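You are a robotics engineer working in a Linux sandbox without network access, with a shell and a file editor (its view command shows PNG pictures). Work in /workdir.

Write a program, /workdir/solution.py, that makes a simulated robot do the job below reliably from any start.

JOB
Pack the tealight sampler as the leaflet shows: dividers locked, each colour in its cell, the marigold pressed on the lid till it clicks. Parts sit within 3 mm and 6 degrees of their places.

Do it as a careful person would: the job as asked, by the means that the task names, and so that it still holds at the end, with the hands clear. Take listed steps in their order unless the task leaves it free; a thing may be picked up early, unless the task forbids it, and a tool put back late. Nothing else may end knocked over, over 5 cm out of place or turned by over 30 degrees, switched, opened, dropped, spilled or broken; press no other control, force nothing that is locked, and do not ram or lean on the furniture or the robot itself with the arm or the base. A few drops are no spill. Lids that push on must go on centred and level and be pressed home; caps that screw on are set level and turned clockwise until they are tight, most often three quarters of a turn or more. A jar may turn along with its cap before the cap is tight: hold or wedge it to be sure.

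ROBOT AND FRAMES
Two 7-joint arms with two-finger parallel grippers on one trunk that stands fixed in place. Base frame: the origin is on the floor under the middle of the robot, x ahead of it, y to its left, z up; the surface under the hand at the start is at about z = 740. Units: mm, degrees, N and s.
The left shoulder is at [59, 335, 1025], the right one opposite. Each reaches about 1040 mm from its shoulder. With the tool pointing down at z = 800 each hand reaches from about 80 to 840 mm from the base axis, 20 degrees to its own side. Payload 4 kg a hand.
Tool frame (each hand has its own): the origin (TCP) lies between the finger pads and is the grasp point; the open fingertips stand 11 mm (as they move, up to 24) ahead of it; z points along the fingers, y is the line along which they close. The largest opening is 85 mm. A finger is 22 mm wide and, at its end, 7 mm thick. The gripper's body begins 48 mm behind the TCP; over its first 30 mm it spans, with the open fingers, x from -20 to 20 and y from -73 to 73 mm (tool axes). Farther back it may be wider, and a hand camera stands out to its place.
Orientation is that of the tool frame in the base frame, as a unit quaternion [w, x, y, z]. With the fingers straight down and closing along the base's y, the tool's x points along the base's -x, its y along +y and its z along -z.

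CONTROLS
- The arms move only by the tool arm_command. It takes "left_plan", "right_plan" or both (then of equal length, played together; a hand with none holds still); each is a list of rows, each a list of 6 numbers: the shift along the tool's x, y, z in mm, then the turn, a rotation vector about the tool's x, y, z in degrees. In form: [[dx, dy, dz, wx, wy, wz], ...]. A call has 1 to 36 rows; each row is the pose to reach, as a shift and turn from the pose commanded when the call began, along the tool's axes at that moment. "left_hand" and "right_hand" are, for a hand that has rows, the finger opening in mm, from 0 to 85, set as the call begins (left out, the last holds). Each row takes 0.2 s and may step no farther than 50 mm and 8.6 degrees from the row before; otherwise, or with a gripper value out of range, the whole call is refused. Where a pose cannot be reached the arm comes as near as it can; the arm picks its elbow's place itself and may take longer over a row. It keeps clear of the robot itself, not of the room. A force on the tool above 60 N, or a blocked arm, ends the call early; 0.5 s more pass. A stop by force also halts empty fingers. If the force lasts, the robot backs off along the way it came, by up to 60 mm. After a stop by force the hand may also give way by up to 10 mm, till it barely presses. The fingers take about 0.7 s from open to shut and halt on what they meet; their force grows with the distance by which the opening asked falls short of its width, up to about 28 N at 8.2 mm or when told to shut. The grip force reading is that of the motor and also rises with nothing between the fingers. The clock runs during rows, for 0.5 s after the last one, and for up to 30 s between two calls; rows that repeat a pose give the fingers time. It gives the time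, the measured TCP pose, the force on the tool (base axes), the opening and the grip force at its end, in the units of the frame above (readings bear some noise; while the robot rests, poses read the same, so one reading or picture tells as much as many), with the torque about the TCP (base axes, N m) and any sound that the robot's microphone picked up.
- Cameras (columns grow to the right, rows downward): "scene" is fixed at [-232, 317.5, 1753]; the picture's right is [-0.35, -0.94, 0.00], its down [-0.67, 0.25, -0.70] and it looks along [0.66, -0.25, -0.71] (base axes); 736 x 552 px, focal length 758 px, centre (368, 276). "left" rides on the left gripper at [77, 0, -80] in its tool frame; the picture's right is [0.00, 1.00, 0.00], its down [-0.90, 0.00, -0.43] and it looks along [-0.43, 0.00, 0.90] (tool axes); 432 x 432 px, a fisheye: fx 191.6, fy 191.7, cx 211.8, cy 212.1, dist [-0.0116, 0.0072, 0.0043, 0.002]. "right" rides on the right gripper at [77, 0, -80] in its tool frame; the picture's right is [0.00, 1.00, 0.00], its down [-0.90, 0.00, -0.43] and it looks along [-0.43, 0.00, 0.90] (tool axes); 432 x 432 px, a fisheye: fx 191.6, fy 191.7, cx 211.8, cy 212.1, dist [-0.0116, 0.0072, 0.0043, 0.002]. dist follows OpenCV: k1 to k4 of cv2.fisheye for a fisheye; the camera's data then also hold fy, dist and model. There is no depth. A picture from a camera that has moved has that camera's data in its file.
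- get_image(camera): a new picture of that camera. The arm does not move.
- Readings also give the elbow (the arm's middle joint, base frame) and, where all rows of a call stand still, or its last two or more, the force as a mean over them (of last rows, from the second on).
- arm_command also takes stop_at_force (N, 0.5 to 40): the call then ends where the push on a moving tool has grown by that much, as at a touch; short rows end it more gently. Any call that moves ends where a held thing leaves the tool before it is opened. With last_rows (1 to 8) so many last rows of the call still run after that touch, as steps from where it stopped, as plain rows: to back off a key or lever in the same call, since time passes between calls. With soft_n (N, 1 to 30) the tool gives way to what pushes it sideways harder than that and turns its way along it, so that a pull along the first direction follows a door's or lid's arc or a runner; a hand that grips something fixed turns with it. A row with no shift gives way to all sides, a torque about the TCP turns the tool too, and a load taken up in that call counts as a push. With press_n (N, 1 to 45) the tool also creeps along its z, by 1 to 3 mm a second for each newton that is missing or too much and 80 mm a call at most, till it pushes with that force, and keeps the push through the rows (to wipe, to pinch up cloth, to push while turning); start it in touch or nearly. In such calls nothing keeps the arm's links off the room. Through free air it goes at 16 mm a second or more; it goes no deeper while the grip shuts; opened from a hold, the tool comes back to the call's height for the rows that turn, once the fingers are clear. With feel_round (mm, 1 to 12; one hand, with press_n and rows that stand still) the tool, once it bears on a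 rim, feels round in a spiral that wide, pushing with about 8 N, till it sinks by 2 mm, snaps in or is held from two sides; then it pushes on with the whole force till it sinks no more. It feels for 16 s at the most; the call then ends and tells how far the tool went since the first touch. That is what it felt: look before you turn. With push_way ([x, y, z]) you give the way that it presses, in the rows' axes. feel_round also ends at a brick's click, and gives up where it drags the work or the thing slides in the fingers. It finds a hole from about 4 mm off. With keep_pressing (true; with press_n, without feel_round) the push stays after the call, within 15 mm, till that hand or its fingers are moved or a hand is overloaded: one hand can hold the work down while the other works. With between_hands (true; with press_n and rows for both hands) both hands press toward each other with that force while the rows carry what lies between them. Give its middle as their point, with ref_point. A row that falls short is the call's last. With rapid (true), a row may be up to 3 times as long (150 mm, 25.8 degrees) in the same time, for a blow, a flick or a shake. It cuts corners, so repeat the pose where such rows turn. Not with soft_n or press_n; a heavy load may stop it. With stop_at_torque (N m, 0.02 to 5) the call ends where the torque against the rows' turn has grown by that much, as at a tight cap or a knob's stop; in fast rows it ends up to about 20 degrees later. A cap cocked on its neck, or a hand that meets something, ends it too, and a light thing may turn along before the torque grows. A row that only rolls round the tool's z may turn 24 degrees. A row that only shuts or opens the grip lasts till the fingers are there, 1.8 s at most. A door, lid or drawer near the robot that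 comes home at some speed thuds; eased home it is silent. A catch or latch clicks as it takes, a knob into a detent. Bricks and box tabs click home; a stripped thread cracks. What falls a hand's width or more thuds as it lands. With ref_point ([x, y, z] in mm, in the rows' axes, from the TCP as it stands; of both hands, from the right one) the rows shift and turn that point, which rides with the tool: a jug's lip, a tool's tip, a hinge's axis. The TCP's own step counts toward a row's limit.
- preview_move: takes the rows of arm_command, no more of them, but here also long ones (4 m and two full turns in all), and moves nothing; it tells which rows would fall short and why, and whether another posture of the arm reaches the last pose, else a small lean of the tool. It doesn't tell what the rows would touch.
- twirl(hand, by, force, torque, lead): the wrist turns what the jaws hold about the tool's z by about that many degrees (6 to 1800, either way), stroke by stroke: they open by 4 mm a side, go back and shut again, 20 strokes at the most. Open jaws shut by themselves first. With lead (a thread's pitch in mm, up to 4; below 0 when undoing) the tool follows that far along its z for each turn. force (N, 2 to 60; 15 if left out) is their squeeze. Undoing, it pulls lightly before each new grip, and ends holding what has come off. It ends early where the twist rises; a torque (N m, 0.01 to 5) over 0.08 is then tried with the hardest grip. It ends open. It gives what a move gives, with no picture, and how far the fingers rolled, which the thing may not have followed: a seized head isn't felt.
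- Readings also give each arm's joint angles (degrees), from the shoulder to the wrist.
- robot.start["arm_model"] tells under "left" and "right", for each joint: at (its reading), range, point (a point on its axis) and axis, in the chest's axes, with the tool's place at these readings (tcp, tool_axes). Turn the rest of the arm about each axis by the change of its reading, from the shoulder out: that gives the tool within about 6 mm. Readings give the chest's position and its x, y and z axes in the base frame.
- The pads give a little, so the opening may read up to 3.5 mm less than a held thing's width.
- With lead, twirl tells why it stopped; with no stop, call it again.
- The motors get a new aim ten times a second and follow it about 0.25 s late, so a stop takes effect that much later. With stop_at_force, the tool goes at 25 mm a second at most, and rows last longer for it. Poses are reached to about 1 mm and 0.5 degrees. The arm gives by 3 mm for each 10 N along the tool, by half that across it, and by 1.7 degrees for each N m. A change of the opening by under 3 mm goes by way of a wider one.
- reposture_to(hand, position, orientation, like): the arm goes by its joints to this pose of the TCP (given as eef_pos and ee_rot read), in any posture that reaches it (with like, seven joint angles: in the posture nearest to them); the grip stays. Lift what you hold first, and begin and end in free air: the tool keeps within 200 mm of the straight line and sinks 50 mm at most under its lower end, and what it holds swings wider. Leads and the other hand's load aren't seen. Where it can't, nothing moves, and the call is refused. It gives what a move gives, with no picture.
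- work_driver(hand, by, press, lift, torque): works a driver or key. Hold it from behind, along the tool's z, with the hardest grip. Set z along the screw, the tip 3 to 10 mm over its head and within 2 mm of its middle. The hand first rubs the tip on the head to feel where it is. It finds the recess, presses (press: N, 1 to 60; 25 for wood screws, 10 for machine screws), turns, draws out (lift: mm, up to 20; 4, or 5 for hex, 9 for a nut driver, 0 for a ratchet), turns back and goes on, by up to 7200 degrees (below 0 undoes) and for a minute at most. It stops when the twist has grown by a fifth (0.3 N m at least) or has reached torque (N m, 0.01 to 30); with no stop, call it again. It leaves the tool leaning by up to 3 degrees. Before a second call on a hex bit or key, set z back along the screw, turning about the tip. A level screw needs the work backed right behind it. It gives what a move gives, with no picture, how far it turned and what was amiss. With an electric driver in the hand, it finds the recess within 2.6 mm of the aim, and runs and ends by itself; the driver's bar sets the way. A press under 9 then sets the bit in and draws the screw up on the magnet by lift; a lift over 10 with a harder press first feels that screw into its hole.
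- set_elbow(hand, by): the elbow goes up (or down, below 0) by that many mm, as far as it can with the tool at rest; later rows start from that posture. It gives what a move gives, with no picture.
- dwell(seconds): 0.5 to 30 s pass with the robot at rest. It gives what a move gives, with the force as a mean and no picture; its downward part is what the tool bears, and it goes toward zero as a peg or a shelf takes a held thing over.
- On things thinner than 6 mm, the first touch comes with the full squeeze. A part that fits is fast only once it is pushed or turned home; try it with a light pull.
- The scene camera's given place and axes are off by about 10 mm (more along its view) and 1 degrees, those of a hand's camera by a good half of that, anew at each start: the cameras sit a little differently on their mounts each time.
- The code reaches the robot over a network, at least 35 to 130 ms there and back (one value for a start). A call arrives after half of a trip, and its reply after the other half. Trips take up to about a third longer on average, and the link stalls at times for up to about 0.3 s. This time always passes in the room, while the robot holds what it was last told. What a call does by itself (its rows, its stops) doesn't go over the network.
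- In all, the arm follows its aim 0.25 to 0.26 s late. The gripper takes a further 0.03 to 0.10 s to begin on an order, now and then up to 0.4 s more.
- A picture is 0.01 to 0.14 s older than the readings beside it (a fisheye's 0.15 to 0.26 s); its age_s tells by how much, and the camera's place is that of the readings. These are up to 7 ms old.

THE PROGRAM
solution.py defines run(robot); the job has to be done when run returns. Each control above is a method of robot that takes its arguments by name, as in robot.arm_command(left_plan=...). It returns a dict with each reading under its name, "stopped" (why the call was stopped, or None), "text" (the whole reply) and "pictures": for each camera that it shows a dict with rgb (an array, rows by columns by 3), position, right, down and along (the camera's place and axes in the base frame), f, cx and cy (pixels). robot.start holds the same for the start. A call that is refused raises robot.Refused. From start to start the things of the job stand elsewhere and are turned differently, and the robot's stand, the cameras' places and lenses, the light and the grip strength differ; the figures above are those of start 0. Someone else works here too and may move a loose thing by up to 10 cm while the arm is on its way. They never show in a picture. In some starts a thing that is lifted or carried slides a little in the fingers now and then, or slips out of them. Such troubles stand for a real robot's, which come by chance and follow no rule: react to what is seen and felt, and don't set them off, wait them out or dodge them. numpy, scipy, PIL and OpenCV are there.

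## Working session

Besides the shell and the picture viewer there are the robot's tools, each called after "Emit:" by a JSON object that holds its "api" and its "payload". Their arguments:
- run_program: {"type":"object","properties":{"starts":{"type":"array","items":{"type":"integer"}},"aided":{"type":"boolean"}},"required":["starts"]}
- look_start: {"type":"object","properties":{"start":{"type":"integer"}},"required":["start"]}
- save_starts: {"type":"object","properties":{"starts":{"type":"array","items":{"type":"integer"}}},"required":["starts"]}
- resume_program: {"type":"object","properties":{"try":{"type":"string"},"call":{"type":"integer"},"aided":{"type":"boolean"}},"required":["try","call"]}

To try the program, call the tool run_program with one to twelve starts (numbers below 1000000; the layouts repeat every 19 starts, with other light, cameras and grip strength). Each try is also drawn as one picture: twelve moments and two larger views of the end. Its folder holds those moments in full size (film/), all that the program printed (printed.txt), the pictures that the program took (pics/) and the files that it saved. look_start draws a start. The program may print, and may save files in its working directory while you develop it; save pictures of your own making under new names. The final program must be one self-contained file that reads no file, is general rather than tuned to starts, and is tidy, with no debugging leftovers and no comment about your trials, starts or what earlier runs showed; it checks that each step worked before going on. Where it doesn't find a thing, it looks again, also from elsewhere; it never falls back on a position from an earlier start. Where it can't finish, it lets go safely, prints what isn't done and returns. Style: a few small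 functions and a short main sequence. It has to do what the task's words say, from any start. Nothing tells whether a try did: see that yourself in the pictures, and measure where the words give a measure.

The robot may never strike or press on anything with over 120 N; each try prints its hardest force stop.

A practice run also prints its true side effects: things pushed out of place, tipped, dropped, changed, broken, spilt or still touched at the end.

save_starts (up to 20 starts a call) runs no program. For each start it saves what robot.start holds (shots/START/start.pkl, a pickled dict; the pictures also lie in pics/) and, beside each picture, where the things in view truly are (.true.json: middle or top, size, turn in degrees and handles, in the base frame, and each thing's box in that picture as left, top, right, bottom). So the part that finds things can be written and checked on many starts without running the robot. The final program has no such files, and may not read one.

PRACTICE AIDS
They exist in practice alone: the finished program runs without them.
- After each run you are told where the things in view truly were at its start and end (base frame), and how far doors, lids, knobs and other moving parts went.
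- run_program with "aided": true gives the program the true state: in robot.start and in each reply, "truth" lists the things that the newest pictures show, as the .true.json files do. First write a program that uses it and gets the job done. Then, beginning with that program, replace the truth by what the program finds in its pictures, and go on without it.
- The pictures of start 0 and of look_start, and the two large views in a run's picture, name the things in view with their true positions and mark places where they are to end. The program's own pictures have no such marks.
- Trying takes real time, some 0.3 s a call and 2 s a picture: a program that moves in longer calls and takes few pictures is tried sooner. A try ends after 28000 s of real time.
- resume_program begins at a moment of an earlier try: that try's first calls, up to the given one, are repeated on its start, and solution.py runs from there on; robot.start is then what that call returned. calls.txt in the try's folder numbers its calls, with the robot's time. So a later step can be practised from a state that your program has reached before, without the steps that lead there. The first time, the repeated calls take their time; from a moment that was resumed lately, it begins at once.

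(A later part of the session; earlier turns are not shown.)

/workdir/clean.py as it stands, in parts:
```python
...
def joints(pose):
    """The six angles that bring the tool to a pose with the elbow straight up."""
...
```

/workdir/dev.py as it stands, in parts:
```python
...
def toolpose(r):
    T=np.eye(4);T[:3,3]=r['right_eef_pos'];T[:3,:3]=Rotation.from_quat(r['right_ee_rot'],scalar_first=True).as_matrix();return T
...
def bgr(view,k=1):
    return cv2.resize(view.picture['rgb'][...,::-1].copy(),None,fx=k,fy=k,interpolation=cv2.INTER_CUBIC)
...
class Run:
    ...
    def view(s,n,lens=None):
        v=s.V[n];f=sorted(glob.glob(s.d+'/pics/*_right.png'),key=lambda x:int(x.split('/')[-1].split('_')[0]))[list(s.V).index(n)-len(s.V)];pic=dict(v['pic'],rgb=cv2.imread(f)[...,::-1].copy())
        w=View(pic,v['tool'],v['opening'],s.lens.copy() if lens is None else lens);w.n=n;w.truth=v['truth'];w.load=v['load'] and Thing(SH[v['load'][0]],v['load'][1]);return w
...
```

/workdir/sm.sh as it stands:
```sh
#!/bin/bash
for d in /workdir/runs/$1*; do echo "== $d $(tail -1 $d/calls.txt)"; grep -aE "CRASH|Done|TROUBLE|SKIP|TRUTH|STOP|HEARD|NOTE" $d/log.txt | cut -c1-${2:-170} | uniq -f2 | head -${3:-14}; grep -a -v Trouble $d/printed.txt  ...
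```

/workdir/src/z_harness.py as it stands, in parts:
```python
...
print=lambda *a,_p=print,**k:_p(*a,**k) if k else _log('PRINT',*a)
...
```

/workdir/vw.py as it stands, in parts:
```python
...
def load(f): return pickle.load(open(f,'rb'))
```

```bash
cd /workdir && cat mont.py; ./sm.sh 024 150 9 | head -150
```

```text
import sys,cv2,numpy as np
def mont(files,out,cols,scale=1.0,crop=None):
    ims=[]
    for f in files:
        im=cv2.imread(f) if isinstance(f,str) else f
        if crop: im=im[crop[1]:crop[3],crop[0]:crop[2]]
        im=cv2.resize(im,None,fx=scale,fy=scale,interpolation=cv2.INTER_CUBIC if scale>1 else cv2.INTER_AREA)
        if isinstance(f,str): cv2.putText(im,f[-28:],(3,14),0,0.45,(0,255,255),1)
        ims.append(im)
    h=max(i.shape[0] for i in ims);w=max(i.shape[1] for i in ims)
    rows=(len(ims)+cols-1)//cols
    M=np.zeros((rows*h,cols*w,3),np.uint8)
    for k,i in enumerate(ims): M[k//cols*h:k//cols*h+i.shape[0],k%cols*w:k%cols*w+i.shape[1]]=i
    cv2.imwrite(out,M)
if __name__=='__main__':
    mont(sys.argv[4:],sys.argv[1],int(sys.argv[2]),float(sys.argv[3]))
== /workdir/runs/024_start0 131 286.1 s arm_command
  39  101 TROUBLE the long divider does not sit in its slot [ 24  66   8  42  -7  72 -63]
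  57  138 TROUBLE the fallen long divider was not found [ 30  46  10  72  -8  64 -68]
  75  175 TROUBLE the fallen long divider was not found [ 31  46  10  72  -8  64 -68]
  93  212 TROUBLE the fallen long divider was not found [ 30  46   9  71  -7  64 -68]
 111  248 TROUBLE the fallen long divider was not found [ 30  46  10  71  -8  64 -67]
 129  284 TROUBLE the fallen long divider was not found [ 30  46   9  71  -7  64 -68]
 129  284 TROUBLE lock_divider [ 30  46   9  71  -7  64 -68]
 131  286 NOTE cpu 41 {'t_arm': 243, 't_rep': 6, 't_get': 96}
== /workdir/runs/024_start1 361 679.3 s get_image
 146  305 TROUBLE the rose tealight was not gripped well [ -3  38 -27 121  28  32 -44]
 357  674    HEARD snap 
 361  679 PRINT Done.
 361  679 NOTE cpu 40 {'t_arm': 835, 't_rep': 7, 't_get': 142}
== /workdir/runs/024_start10 411 769.0 s arm_command
 330  607 TROUBLE the arm did not get where it was sent [-47  33 -16 110  15  38  53]
 333  612 TROUBLE the arm did not get where it was sent [-29   3 -17 114  -2  52  10]
 352  651    STOP stopped in row 19 (right hand): the arm was blocked (upper arm on something outside); the commanded pose is now the measured one
 352  651 TROUBLE the arm did not get where it was sent [-60  40 -42 109  38  45  28]
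 371  690    STOP stopped in row 14 (right hand): the arm was blocked (upper arm on something outside); the commanded pose is now the measured one
 371  690 TROUBLE the arm did not get where it was sent [-48  48 -56 104  49  55   1]
 390  729    STOP stopped in row 14 (right hand): the arm was blocked (upper arm on something outside); the commanded pose is now the measured one
 390  729 TROUBLE the arm did not get where it was sent [-46  51 -61 104  53  58  -7]
 409  767    STOP stopped in row 13 (right hand): the arm was blocked (upper arm on something outside); the commanded pose is now the measured one
== /workdir/runs/024_start11 148 303.4 s arm_command
  56  133 TROUBLE the long divider does not sit in its slot [ 36  68  16  42   2  60 -58]
  74  167 TROUBLE the fallen long divider was not found [ 28  54   9  54  -8  72 -52]
  92  200 TROUBLE the fallen long divider was not found [ 28  54   9  54  -8  72 -51]
 110  234 TROUBLE the fallen long divider was not found [ 28  54   8  54  -7  72 -52]
 128  268 TROUBLE the fallen long divider was not found [ 28  54   9  54  -8  72 -52]
 146  302 TROUBLE the fallen long divider was not found [ 28  54   8  54  -7  72 -52]
 146  302 TROUBLE lock_divider [ 28  54   8  54  -7  72 -52]
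 148  303 NOTE cpu 41 {'t_arm': 303, 't_rep': 7, 't_get': 96}
== /workdir/runs/024_start13 148 312.6 s arm_command
  56  140 TROUBLE the long divider does not sit in its slot [-44  45 -31 102  33  43   0]
  74  175 TROUBLE the fallen long divider was not found [-61  36 -59 115  40  52  -6]
  92  209 TROUBLE the fallen long divider was not found [-64  37 -63 116  42  54  -9]
 110  242 TROUBLE the fallen long divider was not found [-63  38 -62 116  43  54  -9]
 128  276 TROUBLE the fallen long divider was not found [-64  38 -63 116  43  54  -9]
 146  311 TROUBLE the fallen long divider was not found [-64  37 -63 116  42  54  -8]
 146  311 TROUBLE lock_divider [-64  37 -63 116  42  54  -8]
 148  313 NOTE cpu 43 {'t_arm': 289, 't_rep': 7, 't_get': 97}
== /workdir/runs/024_start16 148 319.4 s arm_command
  56  138 TROUBLE the long divider does not sit in its slot [ 38  74  18  28   7  72 -77]
  74  174 TROUBLE the fallen long divider was not found [ 30  56   8  50  -7  74 -68]
  92  210 TROUBLE the fallen long divider was not found [ 30  56   6  49  -5  75 -70]
 110  246 TROUBLE the fallen long divider was not found [ 28  56   2  50  -2  75 -71]
 128  282 TROUBLE the fallen long divider was not found [ 27  56  -1  50   1  74 -72]
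 146  318 TROUBLE the fallen long divider was not found [ 25  56  -6  49   5  75 -74]
 146  318 TROUBLE lock_divider [ 25  56  -6  49   5  75 -74]
 148  319 NOTE cpu 44 {'t_arm': 303, 't_rep': 7, 't_get': 97}
== /workdir/runs/024_start17 367 671.9 s arm_command
 227  433    STOP stopped in row 9 (right hand): the held thing left the tool; the commanded pose is now the measured one
 227  433 TROUBLE the lavender tealight left the fingers [ 28  60  -8  50   8  71 -12]
 330  604    STOP stopped in row 13 (right hand): the held thing left the tool; the commanded pose is now the measured one
 330  604 TROUBLE the mint tealight left the fingers [ 23  67 -24  37  16  69  36]
 366  670 TROUBLE the place for the lid is out of reach [ 16  82  20  22  16  37 -50]
 366  670 TROUBLE close_lid [ 16  82  20  22  16  37 -50]
 366  670 TROUBLE the place for the lid is out of reach [ 16  82  20  22  16  37 -50]
 367  672 NOTE cpu 44 {'t_arm': 780, 't_rep': 7, 't_get': 144}
== /workdir/runs/024_start18 189 392.0 s arm_command
  97  217 TROUBLE the short divider left the fingers [-68  45 -28  96  27  46  28]
 115  252 TROUBLE the fallen short divider was not found [-89  35 -52 112  35  50  25]
 133  287 TROUBLE the fallen short divider was not found [-92  37 -58 112  40  53  20]
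 151  321 TROUBLE the fallen short divider was not found [-92  39 -60 112  42  54  18]
 169  356 TROUBLE the fallen short divider was not found [-93  39 -60 112  42  55  18]
 187  390 TROUBLE the fallen short divider was not found [-93  39 -61 112  42  55  18]
 187  390 TROUBLE lock_divider [-93  39 -61 112  42  55  18]
 189  392 NOTE cpu 44 {'t_arm': 406, 't_rep': 4, 't_get': 109}
== /workdir/runs/024_start4 418 814.1 s get_image
  22   59 TROUBLE the views of the tray do not agree [-19  39 -26  86  40  75  48]
 358  696 TROUBLE the fingers met something on their way to the marigold [-68  61 -31  67  30  60  15]
 382  745 TROUBLE the fingers met something on their way to the marigold [-73  65 -44  67  43  65  38]
 414  808    HEARD snap [-1.1, -0.6, -1.5]
 414  808    STOP stopped in row 6 (right hand): it sank and bears again, or is held from two sides; the commanded pose is now the measured one
 418  814 PRINT Done.
 418  814 NOTE cpu 54 {'t_arm': 954, 't_rep': 5, 't_get': 189}
== /workdir/runs/024_start7 133 278.3 s arm_command
  41   98    STOP stopped in row 3 (right hand): the held thing left the tool; the commanded pose is now the measured one
  41   98 TROUBLE the long divider left the fingers [ 32  50  14  70  -7  59 -65]
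  59  133 TROUBLE the fallen long divider was not found [ 36  37  13  89 -10  55 -68]
  77  169 TROUBLE the fallen long divider was not found [ 36  38  12  88  -9  56 -68]
  95  205 TROUBLE the fallen long divider was not found [ 35  38  11  88  -8  56 -69]
 113  241 TROUBLE the fallen long divider was not found [ 34  37  10  89  -7  54 -70]
 131  276 TROUBLE the fallen long divider was not found [ 34  37   9  89  -6  54 -71]
 131  276 TROUBLE lock_divider [ 34  37   9  89  -6  54 -71]
 133  278 NOTE cpu 36 {'t_arm': 236, 't_rep': 7, 't_get': 98}
== /workdir/runs/024_start8 142 286.2 s arm_command
  50  119 TROUBLE the long divider does not sit in its slot [ 43  70   9  35   7  61 -51]
  68  153 TROUBLE the fallen long divider was not found [ 46  72   6  17   2  84 -46]
  86  186 TROUBLE the fallen long divider was not found [ 46  72   8  17   0  84 -46]
 104  219 TROUBLE the fallen long divider was not found [ 46  72   9  17  -1  85 -46]
 122  251 TROUBLE the fallen long divider was not found [ 47  72  12  18  -4  84 -46]
 140  284 TROUBLE the fallen long divider was not found [ 46  73  13  13  -6  87 -46]
 140  284 TROUBLE lock_divider [ 46  73  13  13  -6  87 -46]
 142  286 NOTE cpu 38 {'t_arm': 268, 't_rep': 7, 't_get': 101}
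== /workdir/runs/024_start9 172 348.8 s arm_command
  80  180 TROUBLE the short divider left the fingers [ -4  67 -12  39   7  71  42]
  98  215 TROUBLE the fallen short divider was not found [ -6  49 -14  66  12  66  42]
 116  248 TROUBLE the fallen short divider was not found [ -7  49 -17  66  14  67  40]
 134  281 TROUBLE the fallen short divider was not found [ -8  50 -18  65  15  67  40]
 152  314 TROUBLE the fallen short divider was not found [ -8  50 -20  65  17  67  38]
 170  347 TROUBLE the fallen short divider was not found [ -9  50 -22  66  18  67  37]
 170  347 TROUBLE lock_divider [ -9  50 -22  66  18  67  37]
 172  349 NOTE cpu 43 {'t_arm': 348, 't_rep': 5, 't_get': 101}
```

```bash
cd /workdir && cat > t12.py <<'E'
from dev import *
ims=[]
for d,ns in (('024_start7',(55,57,59)),('024_start9',(94,96,98)),('024_start18',(111,113,115))):
    R=Run(d)
    for n in ns:
        v=R.view(n);ims.append(bgr(v))
    for t in v.truth:
        if 'divider' in t['name']: print(d,t['name'],t['centre'],t['yaw'],t.get('tilt'),t.get('size'))
cv2.imwrite('m.png',np.vstack([np.hstack(ims[i:i+3]) for i in (0,3,6)]))
E
python3 t12.py
```

```text
024_start7 long divider [590.0, -117.0, 760.0] -45.0 0 [183.0, 2.0, 16.0]
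024_start7 long divider [619.0, -87.0, 765.0] -45.0 0 [183.0, 2.0, 16.0]
024_start7 short divider [737.0, -215.0, 760.0] 45.0 0 [132.0, 2.0, 16.0]
024_start7 short divider [767.0, -245.0, 760.0] 45.0 0 [132.0, 2.0, 16.0]
024_start7 short divider [796.0, -274.0, 760.0] 45.0 0 [132.0, 2.0, 16.0]
024_start9 long divider [727.0, -52.0, 759.0] -45.0 0 [183.0, 2.0, 16.0]
024_start9 long divider [695.0, -84.0, 759.0] -45.0 0 [183.0, 2.0, 16.0]
024_start9 short divider [711.0, -68.0, 759.0] 45.0 2 [132.0, 2.0, 16.0]
024_start9 short divider [765.0, -316.0, 760.0] 45.0 0 [132.0, 2.0, 16.0]
024_start9 short divider [796.0, -345.0, 760.0] 45.0 0 [132.0, 2.0, 16.0]
024_start18 long divider [513.0, -478.0, 759.0] -84.0 0 [183.0, 2.0, 16.0]
024_start18 long divider [468.0, -482.0, 759.0] -84.0 0 [183.0, 2.0, 16.0]
024_start18 short divider [490.0, -480.0, 759.0] 6.0 0 [132.0, 2.0, 16.0]
024_start18 short divider [495.0, -525.0, 759.0] 5.0 0 [132.0, 2.0, 16.0]
024_start18 short divider [370.0, -707.0, 760.0] 0.0 0 [132.0, 2.0, 16.0]
```

View /workdir/m.png

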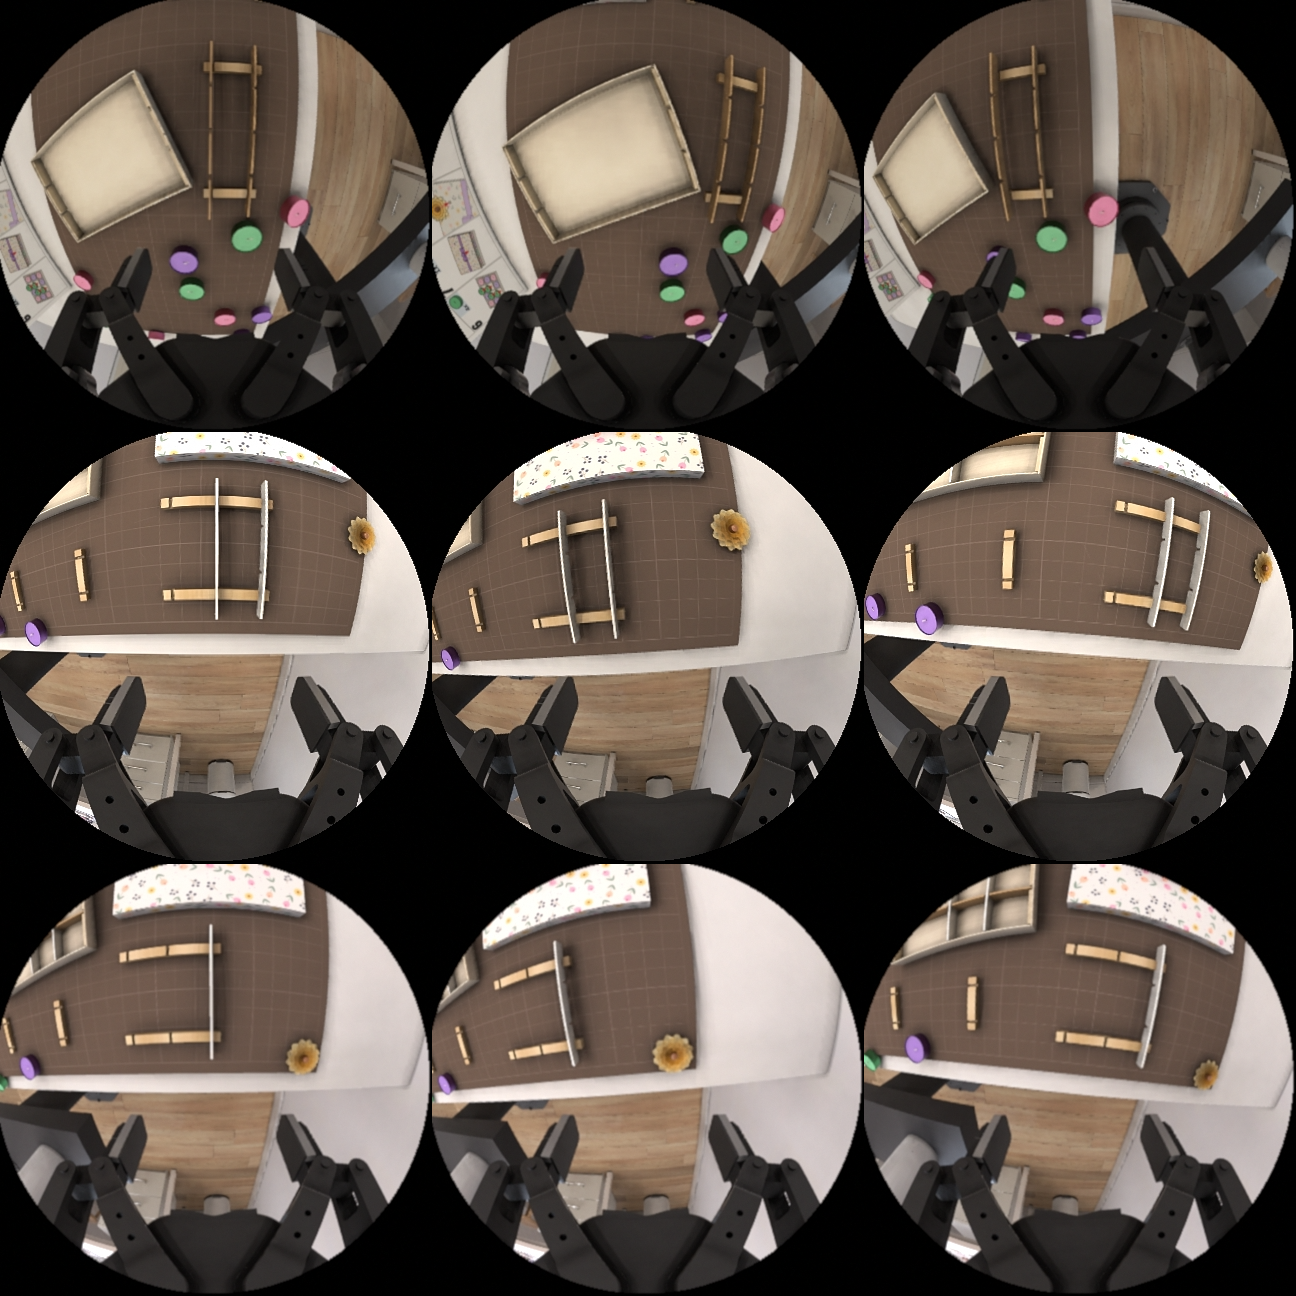

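```bash
cd /workdir && for s in 0 8 11 13 16 1 4 17 10; do echo "== $s"; grep -aE "touch 6|sway" runs/024_start$s/log.txt | head -9 | cut -c1-150; done; echo; grep -a -A40 "STEP close_lid" runs/024_start17/log.txt | cut -c1-190; grep -a -A60 "STEP press_mar" runs/024_start4/log.txt | grep -v search | cut -c1-190
```

```text
== 0
  33   85   sway 2.5 left 0.3 err [ 1.4 -0.7 -0.7 -0.1  0.2 -0. ] gap 1.9
  39  101   touch 6 left -4.7  err [-0.4  0.   4.7  0.   0.1  0.2] gap 0.0 q [  8  42  -7  72 -63]
== 8
  44  107   sway 2.5 left -0.7 err [ 1.3 -0.6  1.3  0.2  0.2  0.2] gap 2.1
  50  119   touch 6 left -2.6  err [-0.2 -0.3  2.7  0.2  0.1  0.2] gap 0.0 q [  9  35   7  61 -51]
== 11
  33   82   sway 2.5 left 0.1 err [ 0.9  0.4 -0.3  0.1  0.3  0. ] gap 1.8
  39   98   touch 6 left -1.4  err [ 0.6 -1.1  1.5  0.   0.  -0.2] gap 0.0 q [ 10  43  -2  65 -50]
  50  119   sway 2.5 left -0.9 err [-0.  -0.4  1.   0.1  0.2 -0. ] gap 1.8
  56  133   touch 6 left -2.7  err [ 0.4  0.   3.  -0.2 -0.1  0.2] gap 0.0 q [ 16  42   2  60 -58]
== 13
  33   92   sway 2.5 left 7.5 err [-1.5  0.  -7.3 -0.1  0.   0.2] gap 1.9
  39  102   touch 6 left 0.9 stopped err [-0.6  0.7 -0.9 -0.2 -0.1 -0. ] gap 0.1 q [-32 106  34  41  -7]
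  50  129   sway 2.5 left 2.9 err [-0.8  0.7 -2.7  0.1 -0.2 -0.2] gap 2.0
  56  140   touch 6 left -4.5 stopped err [-0.7  0.6  4.5  0.2 -0.2 -0. ] gap 0.2 q [-31 102  33  43   0]
== 16
  33   86   sway 2.5 left -0.1 err [ 0.5  0.  -0.  -0.2  0.1  0. ] gap 2.0
  39  102   touch 6 left -1.1  err [-0.4 -0.7  1.   0.2 -0.1  0.2] gap 0.0 q [ 10  38   0  70 -68]
  50  123   sway 2.5 left -0.2 err [-0.2 -1.   0.1 -0.1  0.   0.1] gap 1.8
  56  138   touch 6 left -2.4  err [-0.5 -0.8  2.5  0.1 -0.1 -0. ] gap 0.0 q [ 18  28   7  72 -77]
== 1
  33   91   sway 2.5 left 8.5 err [-0.7 -1.  -8.5 -0.2 -0.3  0.1] gap 2.3
  39  106   touch 6 left 0.5 stopped err [ 0.3  0.1 -0.5 -0.1  0.1 -0.1] gap 0.0 q [ -6 105   7  36 -84]
  50  128   sway 2.5 left 6.8 err [-1.6 -0.2 -6.6  0.2  0.   0.1] gap 2.0
  56  143   touch 6 left 0.5 stopped err [-0.1  0.1 -0.5 -0.1  0.1 -0. ] gap 0.0 q [ -5  97   6  41 -84]
  67  167   sway 2.5 left 3.8 err [-0.1  0.6 -3.8  0.3 -0.1  0.3] gap 1.9
  73  177   touch 6 left 0.4 stopped err [-0.8  1.9 -0.4  0.1 -0.1 -0.2] gap 0.2 q [-26 101  27  42 -12]
  84  200   sway 2.5 left 4.0 err [-0.2  1.4 -4.  -0.  -0.2 -0.2] gap 2.0
  90  212   touch 6 left 0.5 stopped err [ 0.4 -0.4 -0.5  0.1  0.1  0. ] gap 0.0 q [-25  99  26  43  -5]
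 101  235   sway 2.5 left 2.0 err [ 1.   0.9 -2.   0.   0.1  0.4] gap 2.1
== 4
  55  136   sway 2.5 left 3.7 err [-0.8  0.6 -3.6  0.1  0.1 -0. ] gap 2.0
  61  152   touch 6 left -1.2  err [ 0.2 -1.   1.2 -0.   0.1  0.1] gap 0.0 q [-12  85   5  49 -84]
  72  175   sway 2.5 left 2.2 err [-0.4 -0.1 -2.1 -0.4 -0.2  0.2] gap 1.9
  78  191   touch 6 left -0.7 stopped err [-0.2 -0.3  0.7  0.2  0.2 -0.1] gap 0.0 q [-11  74   5  54 -84]
  89  215   sway 2.5 left 1.6 err [-0.1  0.1 -1.6  0.1 -0.  -0.1] gap 2.0
  95  226   touch 6 left -0.6 stopped err [-1.3 -1.2  0.6  0.   0.1 -0. ] gap 0.0 q [-29  82  28  53 -14]
 106  249   sway 2.5 left 7.5 err [ 0.8 -0.8 -7.5  0.3 -0.1 -0.1] gap 2.0
 112  260   touch 6 left 7.1 stopped err [-0.2  0.6 -7.1 -0.1  0.1  0. ] gap 0.0 q [-27  79  26  55  -8]
 113  263   sway 5 left 6.7 err [ 0.3  0.1 -6.7 -0.2  0.2  0. ] gap 0.0
== 17
  44  109   sway 2.5 left 0.1 err [ 0.   0.3 -0.1 -0.   0.3 -0.2] gap 1.9
  50  123   touch 6 left -0.6  err [ 0.6 -0.2  0.6  0.  -0.   0. ] gap 0.0 q [  4  46  -4  70 -63]
  61  144   sway 2.5 left -0.6 err [ 0.9 -0.3  0.8  0.1  0.1 -0. ] gap 1.7
  67  158   touch 6 left -1.2  err [ 0.1 -0.9  1.2  0.  -0.3  0.2] gap 0.1 q [ 10  37   0  72 -69]
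  78  181   sway 2.5 left -0.3 err [-0.3  0.5  0.3 -0.  -0.3 -0. ] gap 1.9
  84  192   touch 6 left -0.6  err [ 0.6  1.1  0.6  0.1  0.1 -0.1] gap 0.1 q [-11  39  11  74  20]
  95  216   sway 2.5 left 7.6 err [ 0.2  0.8 -7.6 -0.2 -0.3  0. ] gap 2.1
 101  227   touch 6 left -1.0  err [ 1.2 -0.2  1.1  0.   0.2 -0.1] gap 0.2 q [-12  42   9  68  25]
 112  250   sway 2.5 left -0.6 err [-0.1  0.4  0.6 -0.   0.1  0. ] gap 2.3
== 10
  33   83   sway 2.5 left 4.3 err [-0.1  0.1 -4.3 -0.1  0.1  0.4] gap 2.1
  39   97   touch 6 left -0.7  err [ 0.3  0.9  0.7 -0.1 -0.2  0. ] gap 0.0 q [-32  86  32  52  28]
  50  118   sway 2.5 left 2.2 err [ 0.5  0.1 -2.2 -0.2 -0.   0.3] gap 2.0
  56  132   touch 6 left -0.9  err [-0.4  0.7  0.9 -0.1  0.1 -0.4] gap 0.0 q [-32  78  31  56  34]
  67  156   sway 2.5 left 0.0 err [ 0.4  0.  -0.  -0.3 -0.   0.1] gap 1.7
  73  169   touch 6 left -0.5  err [ 0.7 -0.3  0.5 -0.2  0.2  0.1] gap 0.1 q [ -7  81   8  50 -42]
  84  194   sway 2.5 left 3.1 err [ 0.  -0.6 -3.1 -0.3  0.1  0.3] gap 2.0
  90  206   touch 6 left -0.9  err [ 0.4 -0.6  0.9  0.1  0.  -0.2] gap 0.1 q [ -7  88   7  46 -37]
 101  229   sway 2.5 left 3.4 err [-0.8  0.6 -3.4  0.2 -0.3  0.2] gap 1.8

 358  654 STEP close_lid
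 358  654 PICK lid
 358  654   plan lean 50 skew 5 span 714 effort 0.6
 360  659   search ribbon 0.36(999,-260)
 360  659   fit <genexpr> lid q0.84 [1000 -261  763  160    0] d [-1.3 -0.1 -0.3  0.1  0.1  0.9]  
 360  659   fit <genexpr> lid q0.84 [1000 -261  763  160    0] d [10.7 -0.1 -0.3  0.1  0.1  0.9]  
 360  659   fit <genexpr> lid q0.84 [1000 -261  763  160    0] d [-13.3  -0.1  -0.2   0.1   0.1   0.9]  
 360  659   plan lean 50 skew 0 span 723 effort 0.8
 362  663   fit <genexpr> lid q0.78 [1000 -260  763  160    0] d [-0.  -0.1 -0.1 -0.   0.   0.1]  
 362  663   fit <genexpr> lid q0.77 [1000 -260  763  160    0] d [11.9 -0.1 -0.1 -0.  -0.   0.1]  
 362  663   fit <genexpr> lid q0.78 [1000 -260  763  160    0] d [-12.   -0.1  -0.   -0.   -0.    0.1]  
 362  663   plan lean 50 skew 0 span 723 effort 0.8
 364  668   touch 3 left -1.1  err [-0.4  0.5  1.1  0.1  0.  -0.1] gap 44.3 q [ 21  22  17  35 -51]
 366  670 TROUBLE the place for the lid is out of reach [ 16  82  20  22  16  37 -50]
 366  670 PRINT Trouble: the place for the lid is out of reach
 366  670 TROUBLE the place for the lid is out of reach [ 16  82  20  22  16  37 -50]
 366  670 PRINT Trouble: the place for the lid is out of reach
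 366  670 TROUBLE the place for the lid is out of reach [ 16  82  20  22  16  37 -50]
 366  670 PRINT Trouble: the place for the lid is out of reach
 366  670 TROUBLE the place for the lid is out of reach [ 16  82  20  22  16  37 -50]
 366  670 PRINT Trouble: the place for the lid is out of reach
 366  670 TROUBLE the place for the lid is out of reach [ 16  82  20  22  16  37 -50]
 366  670 PRINT Trouble: the place for the lid is out of reach
 366  670 TROUBLE the place for the lid is out of reach [ 16  82  20  22  16  37 -50]
 366  670 PRINT Trouble: the place for the lid is out of reach
 366  670 TROUBLE close_lid [ 16  82  20  22  16  37 -50]
 366  670 PRINT Not done: close_lid, and the steps after it
 366  670 TROUBLE the place for the lid is out of reach [ 16  82  20  22  16  37 -50]
 366  670 PRINT Trouble: the place for the lid is out of reach
 367  672 NOTE cpu 44 {'t_arm': 780, 't_rep': 7, 't_get': 144}
 348  679 STEP press_marigold
 352  685 PICK marigold
 352  685   plan lean 0 skew 0 span 609 effort 0.0
 354  689   fit pick marig q0.96 [ 421 -816  747    0    0] d [-1.  -0.3]  
 354  689   plan lean 0 skew 0 span 607 effort 0.0
 356  692   fit measure_disc marig q0.93 [ 420 -816  747    0    0] d [-0.4  0.3]  
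 356  692   fit <genexpr> marig q0.94 [ 421 -816  747  -90    1] d [ 0.1  0.2 -5.5  0.1  1.4]  
 356  692   fit <genexpr> marig q0.94 [ 421 -816  747  -90    3] d [  1.5   0.1  -5.4   0.2 -11.3]  
 356  692   fit <genexpr> marig q0.94 [ 421 -816  747  -90    4] d [  2.7   0.2  -4.9   0.3 -22.2]  
 356  692   fit <genexpr> marig q0.93 [ 421 -816  747  -90    2] d [ 0.1  0.1  0.3 -0.1  1.7]  
 356  692   plan lean -0 skew 0 span 613 effort 0.0
 358  696   touch 3 left 2.5  err [-0.5 -0.4 -2.5 -0.   0.2 -0.1] gap 56.3 q [-31  67  30  60  15]
 358  696 TROUBLE the fingers met something on their way to the marigold [-68  61 -31  67  30  60  15]
 358  696 PRINT Trouble: the fingers met something on their way to the marigold
 372  724   fit <genexpr> lid q0.89 [ 603 -445  770   85    0] d [ 0.3  2.8 -0.1  0.3  0.2  0.9]  
 372  724   fit <genexpr> lid q0.89 [ 603 -445  770   85    0] d [12.2  2.8 -0.1  0.3  0.2  0.9]  
 372  724   fit <genexpr> lid q0.89 [ 603 -445  770   85    0] d [-11.6   2.8  -0.1   0.3   0.3   0.9]  
 376  733 PICK marigold
 376  733   plan lean 0 skew 0 span 609 effort 0.0
 378  738   fit pick marig q0.95 [ 420 -816  747    0    0] d [ 0.5 -0.1]  
 378  738   plan lean 0 skew 0 span 607 effort 0.0
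 380  740   fit measure_disc marig q0.93 [ 420 -816  747    0    0] d [-0.4 -0.3]  
 380  740   fit <genexpr> marig q0.95 [ 420 -816  748  -90    2] d [-0.2  0.2 -5.2  0.3 -1.8]  
 380  740   fit <genexpr> marig q0.95 [ 420 -816  748  -90    1] d [  1.2   0.2  -5.1   0.  -14.6]  
 380  740   fit <genexpr> marig q0.95 [ 420 -816  748  -90    1] d [  2.3   0.3  -4.7  -0.3 -25.2]  
 380  740   fit <genexpr> marig q0.94 [ 420 -816  748  -90    2] d [-0.2  0.2  0.7  0.4 -1.9]  
 380  740   plan lean -0 skew 0 span 611 effort 0.0
 382  745   touch 3 left 3.0 stopped err [-0.6 -0.8 -3.   0.2  0.1  0.1] gap 56.3 q [-44  67  43  65  38]
 382  745 TROUBLE the fingers met something on their way to the marigold [-73  65 -44  67  43  65  38]
 382  745 PRINT Trouble: the fingers met something on their way to the marigold
 396  773   fit <genexpr> lid q0.88 [ 603 -445  770   85    0] d [ 0.6  2.8 -0.3  0.3  0.2  0.9]  
 396  773   fit <genexpr> lid q0.89 [ 603 -445  770   85    0] d [12.5  2.8 -0.3  0.3  0.2  0.9]  
 396  773   fit <genexpr> lid q0.88 [ 603 -444  770   85    0] d [-11.4   2.8  -0.3   0.3   0.3   0.9]  
 400  782 PICK marigold
 400  782   plan lean 0 skew 0 span 609 effort 0.0
 402  786   fit pick marig q0.96 [ 420 -816  747    0    0] d [-1.3 -0.3]  
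 402  786   plan lean 0 skew 0 span 607 effort 0.0
 404  788   fit measure_disc marig q0.91 [ 420 -816  747    0    0] d [-0.1  0.3]  
 404  788   fit <genexpr> marig q0.93 [ 420 -816  747  -90    4] d [ 0.3 -0.1 -5.7  1.7  3.1]  
 404  788   fit <genexpr> marig q0.92 [ 420 -816  747  -90    5] d [ 1.8 -0.2 -5.3  2.6 -9.8]  
 404  788   fit <genexpr> marig q0.93 [ 420 -816  747  -91    6] d [  2.9  -0.1  -4.8   2.9 -21.2]  
 404  788   fit <genexpr> marig q0.93 [ 420 -816  747  -90    4] d [ 0.3 -0.1  0.2  1.4  3.2]  
 404  788   plan lean -2 skew 0 span 616 effort 0.0
 407  794   touch 3 left 1.3  err [ 0.   0.3 -1.3  0.1 -0.  -0.1] gap 56.2 q [-31  66  27  61 -32]
 411  801   fit still_there lid q0.88 [ 603 -444  770   85    0] d [0.4 0.1 0.1]  
 413  805   touch 3 left 2.2 stopped err [-1.3 -1.1 -2.2  0.   0.3 -0.1] gap 40.9 q [-29  69  28  61 -66]
 414  808    HEARD snap [-1.1, -0.6, -1.5]
 414  808    STOP stopped in row 6 (right hand): it sank and bears again, or is held from two sides; the commanded pose is now the measured one
 418  814 PRINT Done.
 418  814 NOTE cpu 54 {'t_arm': 954, 't_rep': 5, 't_get': 189}
```

```bash
cd /workdir && python3 -c "
import pickle,numpy as np
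np.set_printoptions(precision=0,suppress=True,linewidth=200)
L=pickle.load(open('layouts.pkl','rb'));print(type(L),len(L));k=list(L)[0];print(k,L[k] if isinstance(L,dict) else '')
" | cut -c1-1500; for s in 0 1 4 7 8 9 10 11 13 16 17 18; do echo "== $s $(grep -aE 'search (mat|ribbon|tray|marigold|leaf)' runs/024_start$s/log.txt | awk '{print $4,$5,$6}' | awk '!s[$1]++' | tr '\n' ';') $(grep -a 'fit survey' runs/024_start$s/log.txt | cut -c28-65)"; done
```

```text
<class 'dict'> 19
0 (array([[  1.,   1.,   0., 671.],
       [ -1.,   1.,   0., -99.],
       [  0.,   0.,   1., 748.],
       [  0.,   0.,   0.,   1.]]), array([[ -1.,  -0.,   0., 533.],
       [  0.,  -1.,   0., 227.],
       [  0.,   0.,   1., 762.],
       [  0.,   0.,   0.,   1.]]), array([[   1.,    0.,    0.,  645.],
       [   0.,    1.,    0., -317.],
       [   0.,    0.,    1.,  752.],
       [   0.,    0.,    0.,    1.]]))
== 0 mat 0.28(677,-91) ;leaflet's foot 0.23(820,163);ribbon 0.20(1007,-260) ;tray 0.26(710,-67) ;marigold 0.19(640,-311) 0.01(667,-209); q0.56 [ 671 -107  748  -45    0] d [ 5
== 1 mat 0.31(417,-458) ;leaflet's foot 0.16(689,-385);ribbon 0.27(542,-785) ;tray 0.21(489,-506) ;marigold 0.16(382,-900) 0.01(283,-519); q0.58 [ 399 -450  748  -90    0] d [-2
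== 4 mat 0.23(516,-387) ;leaflet's foot 0.20(749,-430);ribbon 0.20(581,-663) ;tray 0.26(548,-436) ;marigold 0.18(424,-816) 0.01(376,-469); q0.77 [ 499 -400  748  -90    0] d [ 2
== 7 mat 0.18(677,-20) ;leaflet's foot 0.20(820,194);ribbon 0.26(910,-156) ;tray 0.22(692,33) ;marigold 0.16(1045,-380) 0.00(565,-36); q0.72 [671 -36 748 -45   0] d [-6.9 -5
== 8 mat 0.24(659,52) ;leaflet's foot 0.14(798,254);ribbon 0.29(947,-223) ;tray 0.22(712,74) ;marigold 0.15(569,-103) 0.00(913,-211); q0.62 [662  37 748 -44   0] d [0. 3. 0
== 9 mat 0.23(659,-82) ;leaflet's foot 0.22(828,149);ribbon 0.27(929,-220) ;tray 0.25(724,-62) ;marigold 0.19(909,-403) 0.01(538,-148); q0.63 [ 671 -107  748  -45    0] d [21
== 10 mat 0.32(462,-2) ;leaflet's foot 0.22(714,-73);ribbon 0.29(574,-339) ;tray 0.23(500,5) ;marigold 0.16(458,-538) 0.01(349,67); q0.52 [449  -1 748 -90   0] d [ -2.6 -
== 11 mat 0.19(677,-91) ;leaflet's foot 0.14(935,12);ribbon 0.23(914,-221) ;tray 0.21(732,-46) ;marigold 0.17(881,-441) 0.00(555,-128); q0.64 [ 671 -107  748  -45    0] d [ 2
== 13 mat 0.32(408,-449) ;leaflet's foot 0.19(656,-436);ribbon 0.20(457,-827) ;tray 0.24(482,-503) ;marigold 0.12(257,-850) 0.01(267,-524); q0.50 [ 394 -452  748  -90    0] d [ 6
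== 16 mat 0.25(668,-91) ;leaflet's foot 0.17(903,37);ribbon 0.27(960,-255) ;tray 0.22(736,-40) ;marigold 0.15(898,-411) 0.00(555,-129); q0.55 [ 671 -108  748  -45    0] d [ 2
== 17 mat 0.27(677,-91) ;leaflet's foot 0.19(807,167);ribbon 0.30(1002,-256) ;tray 0.21(746,-70) ;marigold 0.14(931,-452) 0.00(554,-129); q0.57 [ 670 -108  748  -45    0] d [ 2
== 18 mat 0.27(462,-458) ;leaflet's foot 0.17(719,-465);ribbon 0.30(533,-703) ;tray 0.23(488,-474) ;marigold 0.12(301,-810) 0.00(532,-674); q0.55 [ 448 -449  748  -90    0] d [ -
```

```bash
cd /workdir && cat > t12.py <<'E'
from dev import *
R=Run('024_start10')
for n,name,kw,r in R.D['calls']:
    if (n<20 or 322<n<354) and name!='get_image':
        T=toolpose(r);print(n,name[:4],np.round(r['right_joint angles']).astype(int),'model',joints(T).round().astype(int),'elb',np.round(r['right_elbow']).astype(int),T[:3,3].round(),'%.0f'%r['clock'])
E
python3 t12.py; grep -a -B2 -A14 "STEP press_mar" runs/024_start10/log.txt | cut -c1-170;  grep -a -A12 "STEP close_lid" runs/024_start10/log.txt | cut -c1-170
```

```text
1 arm_ [  2  35 -39  74  22  79 140] model [  23   29   75    0   76 -157] elb [ 292 -328 1374] [ 528. -126. 1005.] 5
2 repo [23 13  0 88  0 79  0] model [24 13 89  0 79  0] elb [ 149 -300 1436] [ 427. -170. 1065.] 13
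3 arm_ [  2   4  13 113  -4  53  14] model [-10   5 113   2  53 -12] elb [  93 -335 1444] [ 423. -385.  995.] 16
5 arm_ [ 33  10  -3 108  12  50 -42] model [ 35  10 108 -11  50  41] elb [ 128 -294 1438] [ 427. -126.  992.] 20
7 arm_ [ 55  34  -4  73  16  66 -63] model [ 57  33  73 -13  66  61] elb [ 198 -145 1374] [427. 121. 988.] 23
9 arm_ [ 78  66   4  16  25  90 -74] model [ 77  65  17 -29  90  75] elb [ 146   44 1196] [367. 349. 974.] 26
11 arm_ [ 27  28 -15  89   8  64  -7] model [37 27 90  0 63  0] elb [ 238 -246 1397] [437. -43. 948.] 34
13 arm_ [ 57  38  10  78   9  65 -95] model [ 51  38  78 -16  66 101] elb [ 208 -116 1360] [456.  39. 922.] 39
15 arm_ [ 31  43  -5  78 -18  64 -69] model [34 43 78 21 65 66] elb [ 310 -187 1328] [442.  52. 878.] 42
17 arm_ [ 30  36 -13  98  11  46 -21] model [39 35 99  0 46 12] elb [ 279 -211 1363] [426. -36. 839.] 46
19 arm_ [-10  58 -52  87  22  50  75] model [  17   46   88   32   53 -116] elb [ 408 -401 1256] [517. -54. 822.] 52
324 arm_ [ 14  38 -27  90  19  56  30] model [ 30  35  91   0  54 -46] elb [ 306 -276 1360] [486. -78. 880.] 596
326 arm_ [ 34  39 -16  95  14  48 -12] model [44 38 96  0 47  0] elb [ 281 -189 1354] [410.   9. 833.] 599
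328 arm_ [ 20  38 -14  97  12  46 -10] model [29 37 98  0 46  0] elb [ 304 -249 1359] [474. -97. 832.] 601
330 arm_ [-47  33 -16 110  15  38  53] model [-35  32 111  -1  37 -66] elb [ 212 -501 1379] [ 397. -572.  821.] 607
331 arm_ [-47  33 -16 110  15  38  53] model [-35  32 111  -1  37 -66] elb [ 212 -501 1379] [ 397. -572.  821.] 608
332 arm_ [-47  33 -16 110  15  38  53] model [-35  32 111  -1  37 -66] elb [ 212 -501 1379] [ 397. -572.  821.] 608
333 arm_ [-29   3 -17 114  -2  52  10] model [-12   3 115   3  52 -12] elb [  77 -346 1444] [ 408. -390.  996.] 612
334 arm_ [-29   3 -17 114  -2  52  10] model [-12   3 115   3  52 -12] elb [  77 -346 1444] [ 408. -390.  996.] 613
335 arm_ [-29   3 -17 114  -2  52  10] model [-12   3 115   3  52 -12] elb [  77 -346 1444] [ 408. -390.  996.] 614
336 arm_ [-27   3 -18 114  -1  53   9] model [-10   3 114   2  53 -11] elb [  78 -348 1444] [ 409. -380.  997.] 615
338 arm_ [  7  12 -34 108  20  52 -51] model [ 36   9 109 -11  50  42] elb [ 143 -326 1438] [ 417. -127.  991.] 619
340 arm_ [ 43  36 -30  73  33  71 -76] model [ 59  33  73 -14  66  64] elb [ 245 -166 1364] [414. 126. 989.] 622
342 arm_ [ 76  67 -16  14  45  93 -76] model [ 78  67  14 -29  92  75] elb [ 156   48 1188] [360. 351. 973.] 625
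344 arm_ [ 21  40 -35  89  26  59 -67] model [42 35 90  0 55 46] elb [ 313 -241 1350] [430.   3. 880.] 632
346 arm_ [  0  48 -56  89  42  66  12] model [ 31  35  90   0  55 -46] elb [ 368 -341 1312] [490. -76. 880.] 636
348 arm_ [ 17  46 -45  94  38  56 -31] model [44 38 95  0 47  0] elb [ 349 -246 1316] [411.   7. 835.] 643
350 arm_ [  3  44 -42  98  36  52 -31] model [29 37 99  0 45  0] elb [ 348 -318 1328] [472. -98. 830.] 645
352 arm_ [-60  40 -42 109  38  45  28] model [-32  32 110   0  37 -63] elb [ 186 -566 1349] [ 417. -555.  822.] 651
353 arm_ [-60  40 -42 109  38  45  28] model [-32  32 110   0  37 -63] elb [ 186 -566 1349] [ 417. -554.  822.] 652
 325  596   fit <genexpr> lid q0.91 [505   0 771  91   0] d [13.5 -0.7  0.6  0.1 -0.1 -0.2]  
 325  596   fit <genexpr> lid q0.92 [505   0 771  91   0] d [-10.3  -0.7   0.6   0.    0.1  -0.2]  
 325  596 STEP press_marigold
 329  601 PICK marigold
 329  601   plan lean 0 skew 0 span 452 effort 0.0
 330  607    FORCE [4.6, 11.2, 2.1]
 330  607 TROUBLE the arm did not get where it was sent [-47  33 -16 110  15  38  53]
 330  607 PRINT Trouble: the arm did not get where it was sent
 331  608    FORCE [4.3, 11.0, 1.0]
 332  608    FORCE [5.3, 11.7, 2.1]
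 333  612 TROUBLE the arm did not get where it was sent [-29   3 -17 114  -2  52  10]
 333  612 PRINT Trouble: the arm did not get where it was sent
 343  625   search ribbon 0.29(507,-0)
 347  636   fit <genexpr> lid q0.91 [505   0 771  91   0] d [0.4 2.3 0.5 0.1 0.1 0.8]  
 347  636   fit <genexpr> lid q0.91 [505   0 771  91   0] d [12.3  2.3  0.5  0.1  0.   0.8]  
 347  636   fit <genexpr> lid q0.91 [505   0 771  91   0] d [-11.6   2.3   0.5   0.1   0.1   0.8]  
 347  636   search rose tealight 0.01(208,154) 0.01(208,96) 0.01(746,562) 0.01(212,-101) 0.01(215,201) 0.01(661,602)
 306  552 STEP close_lid
 306  552 PICK lid
 306  552   plan lean 0 skew 0 span 519 effort 0.0
 308  556   search ribbon 0.30(581,-343)
 308  556   fit <genexpr> lid q0.89 [ 582 -342  760   48    5] d [ 1.   0.1 -2.7  4.6 -0.1 -0.1]  
 308  556   fit <genexpr> lid q0.89 [ 582 -343  760   48    5] d [12.9  0.1 -2.7  4.7 -0.2 -0. ]  
 308  556   fit <genexpr> lid q0.89 [ 582 -342  760   48    5] d [-10.9   0.1  -2.7   4.6  -0.   -0.1]  
 308  556   plan lean 0 skew 0 span 547 effort 0.0
 310  561   fit <genexpr> lid q0.82 [ 582 -343  761   48    5] d [ 0.1 -0.2  0.4  0.  -0.  -0.1]  
 310  561   fit <genexpr> lid q0.82 [ 582 -343  761   48    5] d [12.1 -0.2  0.4 -0.  -0.  -0.1]  
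 310  561   fit <genexpr> lid q0.82 [ 582 -343  761   48    5] d [-11.9  -0.2   0.4   0.   -0.   -0.1]  
 310  561   plan lean 0 skew 0 span 547 effort 0.0
 312  565   touch 3 left -0.5  err [ 0.1  2.   0.4 -0.2  0.1 -0.2] gap 43.7 q [-22  84  17  52  38]
```

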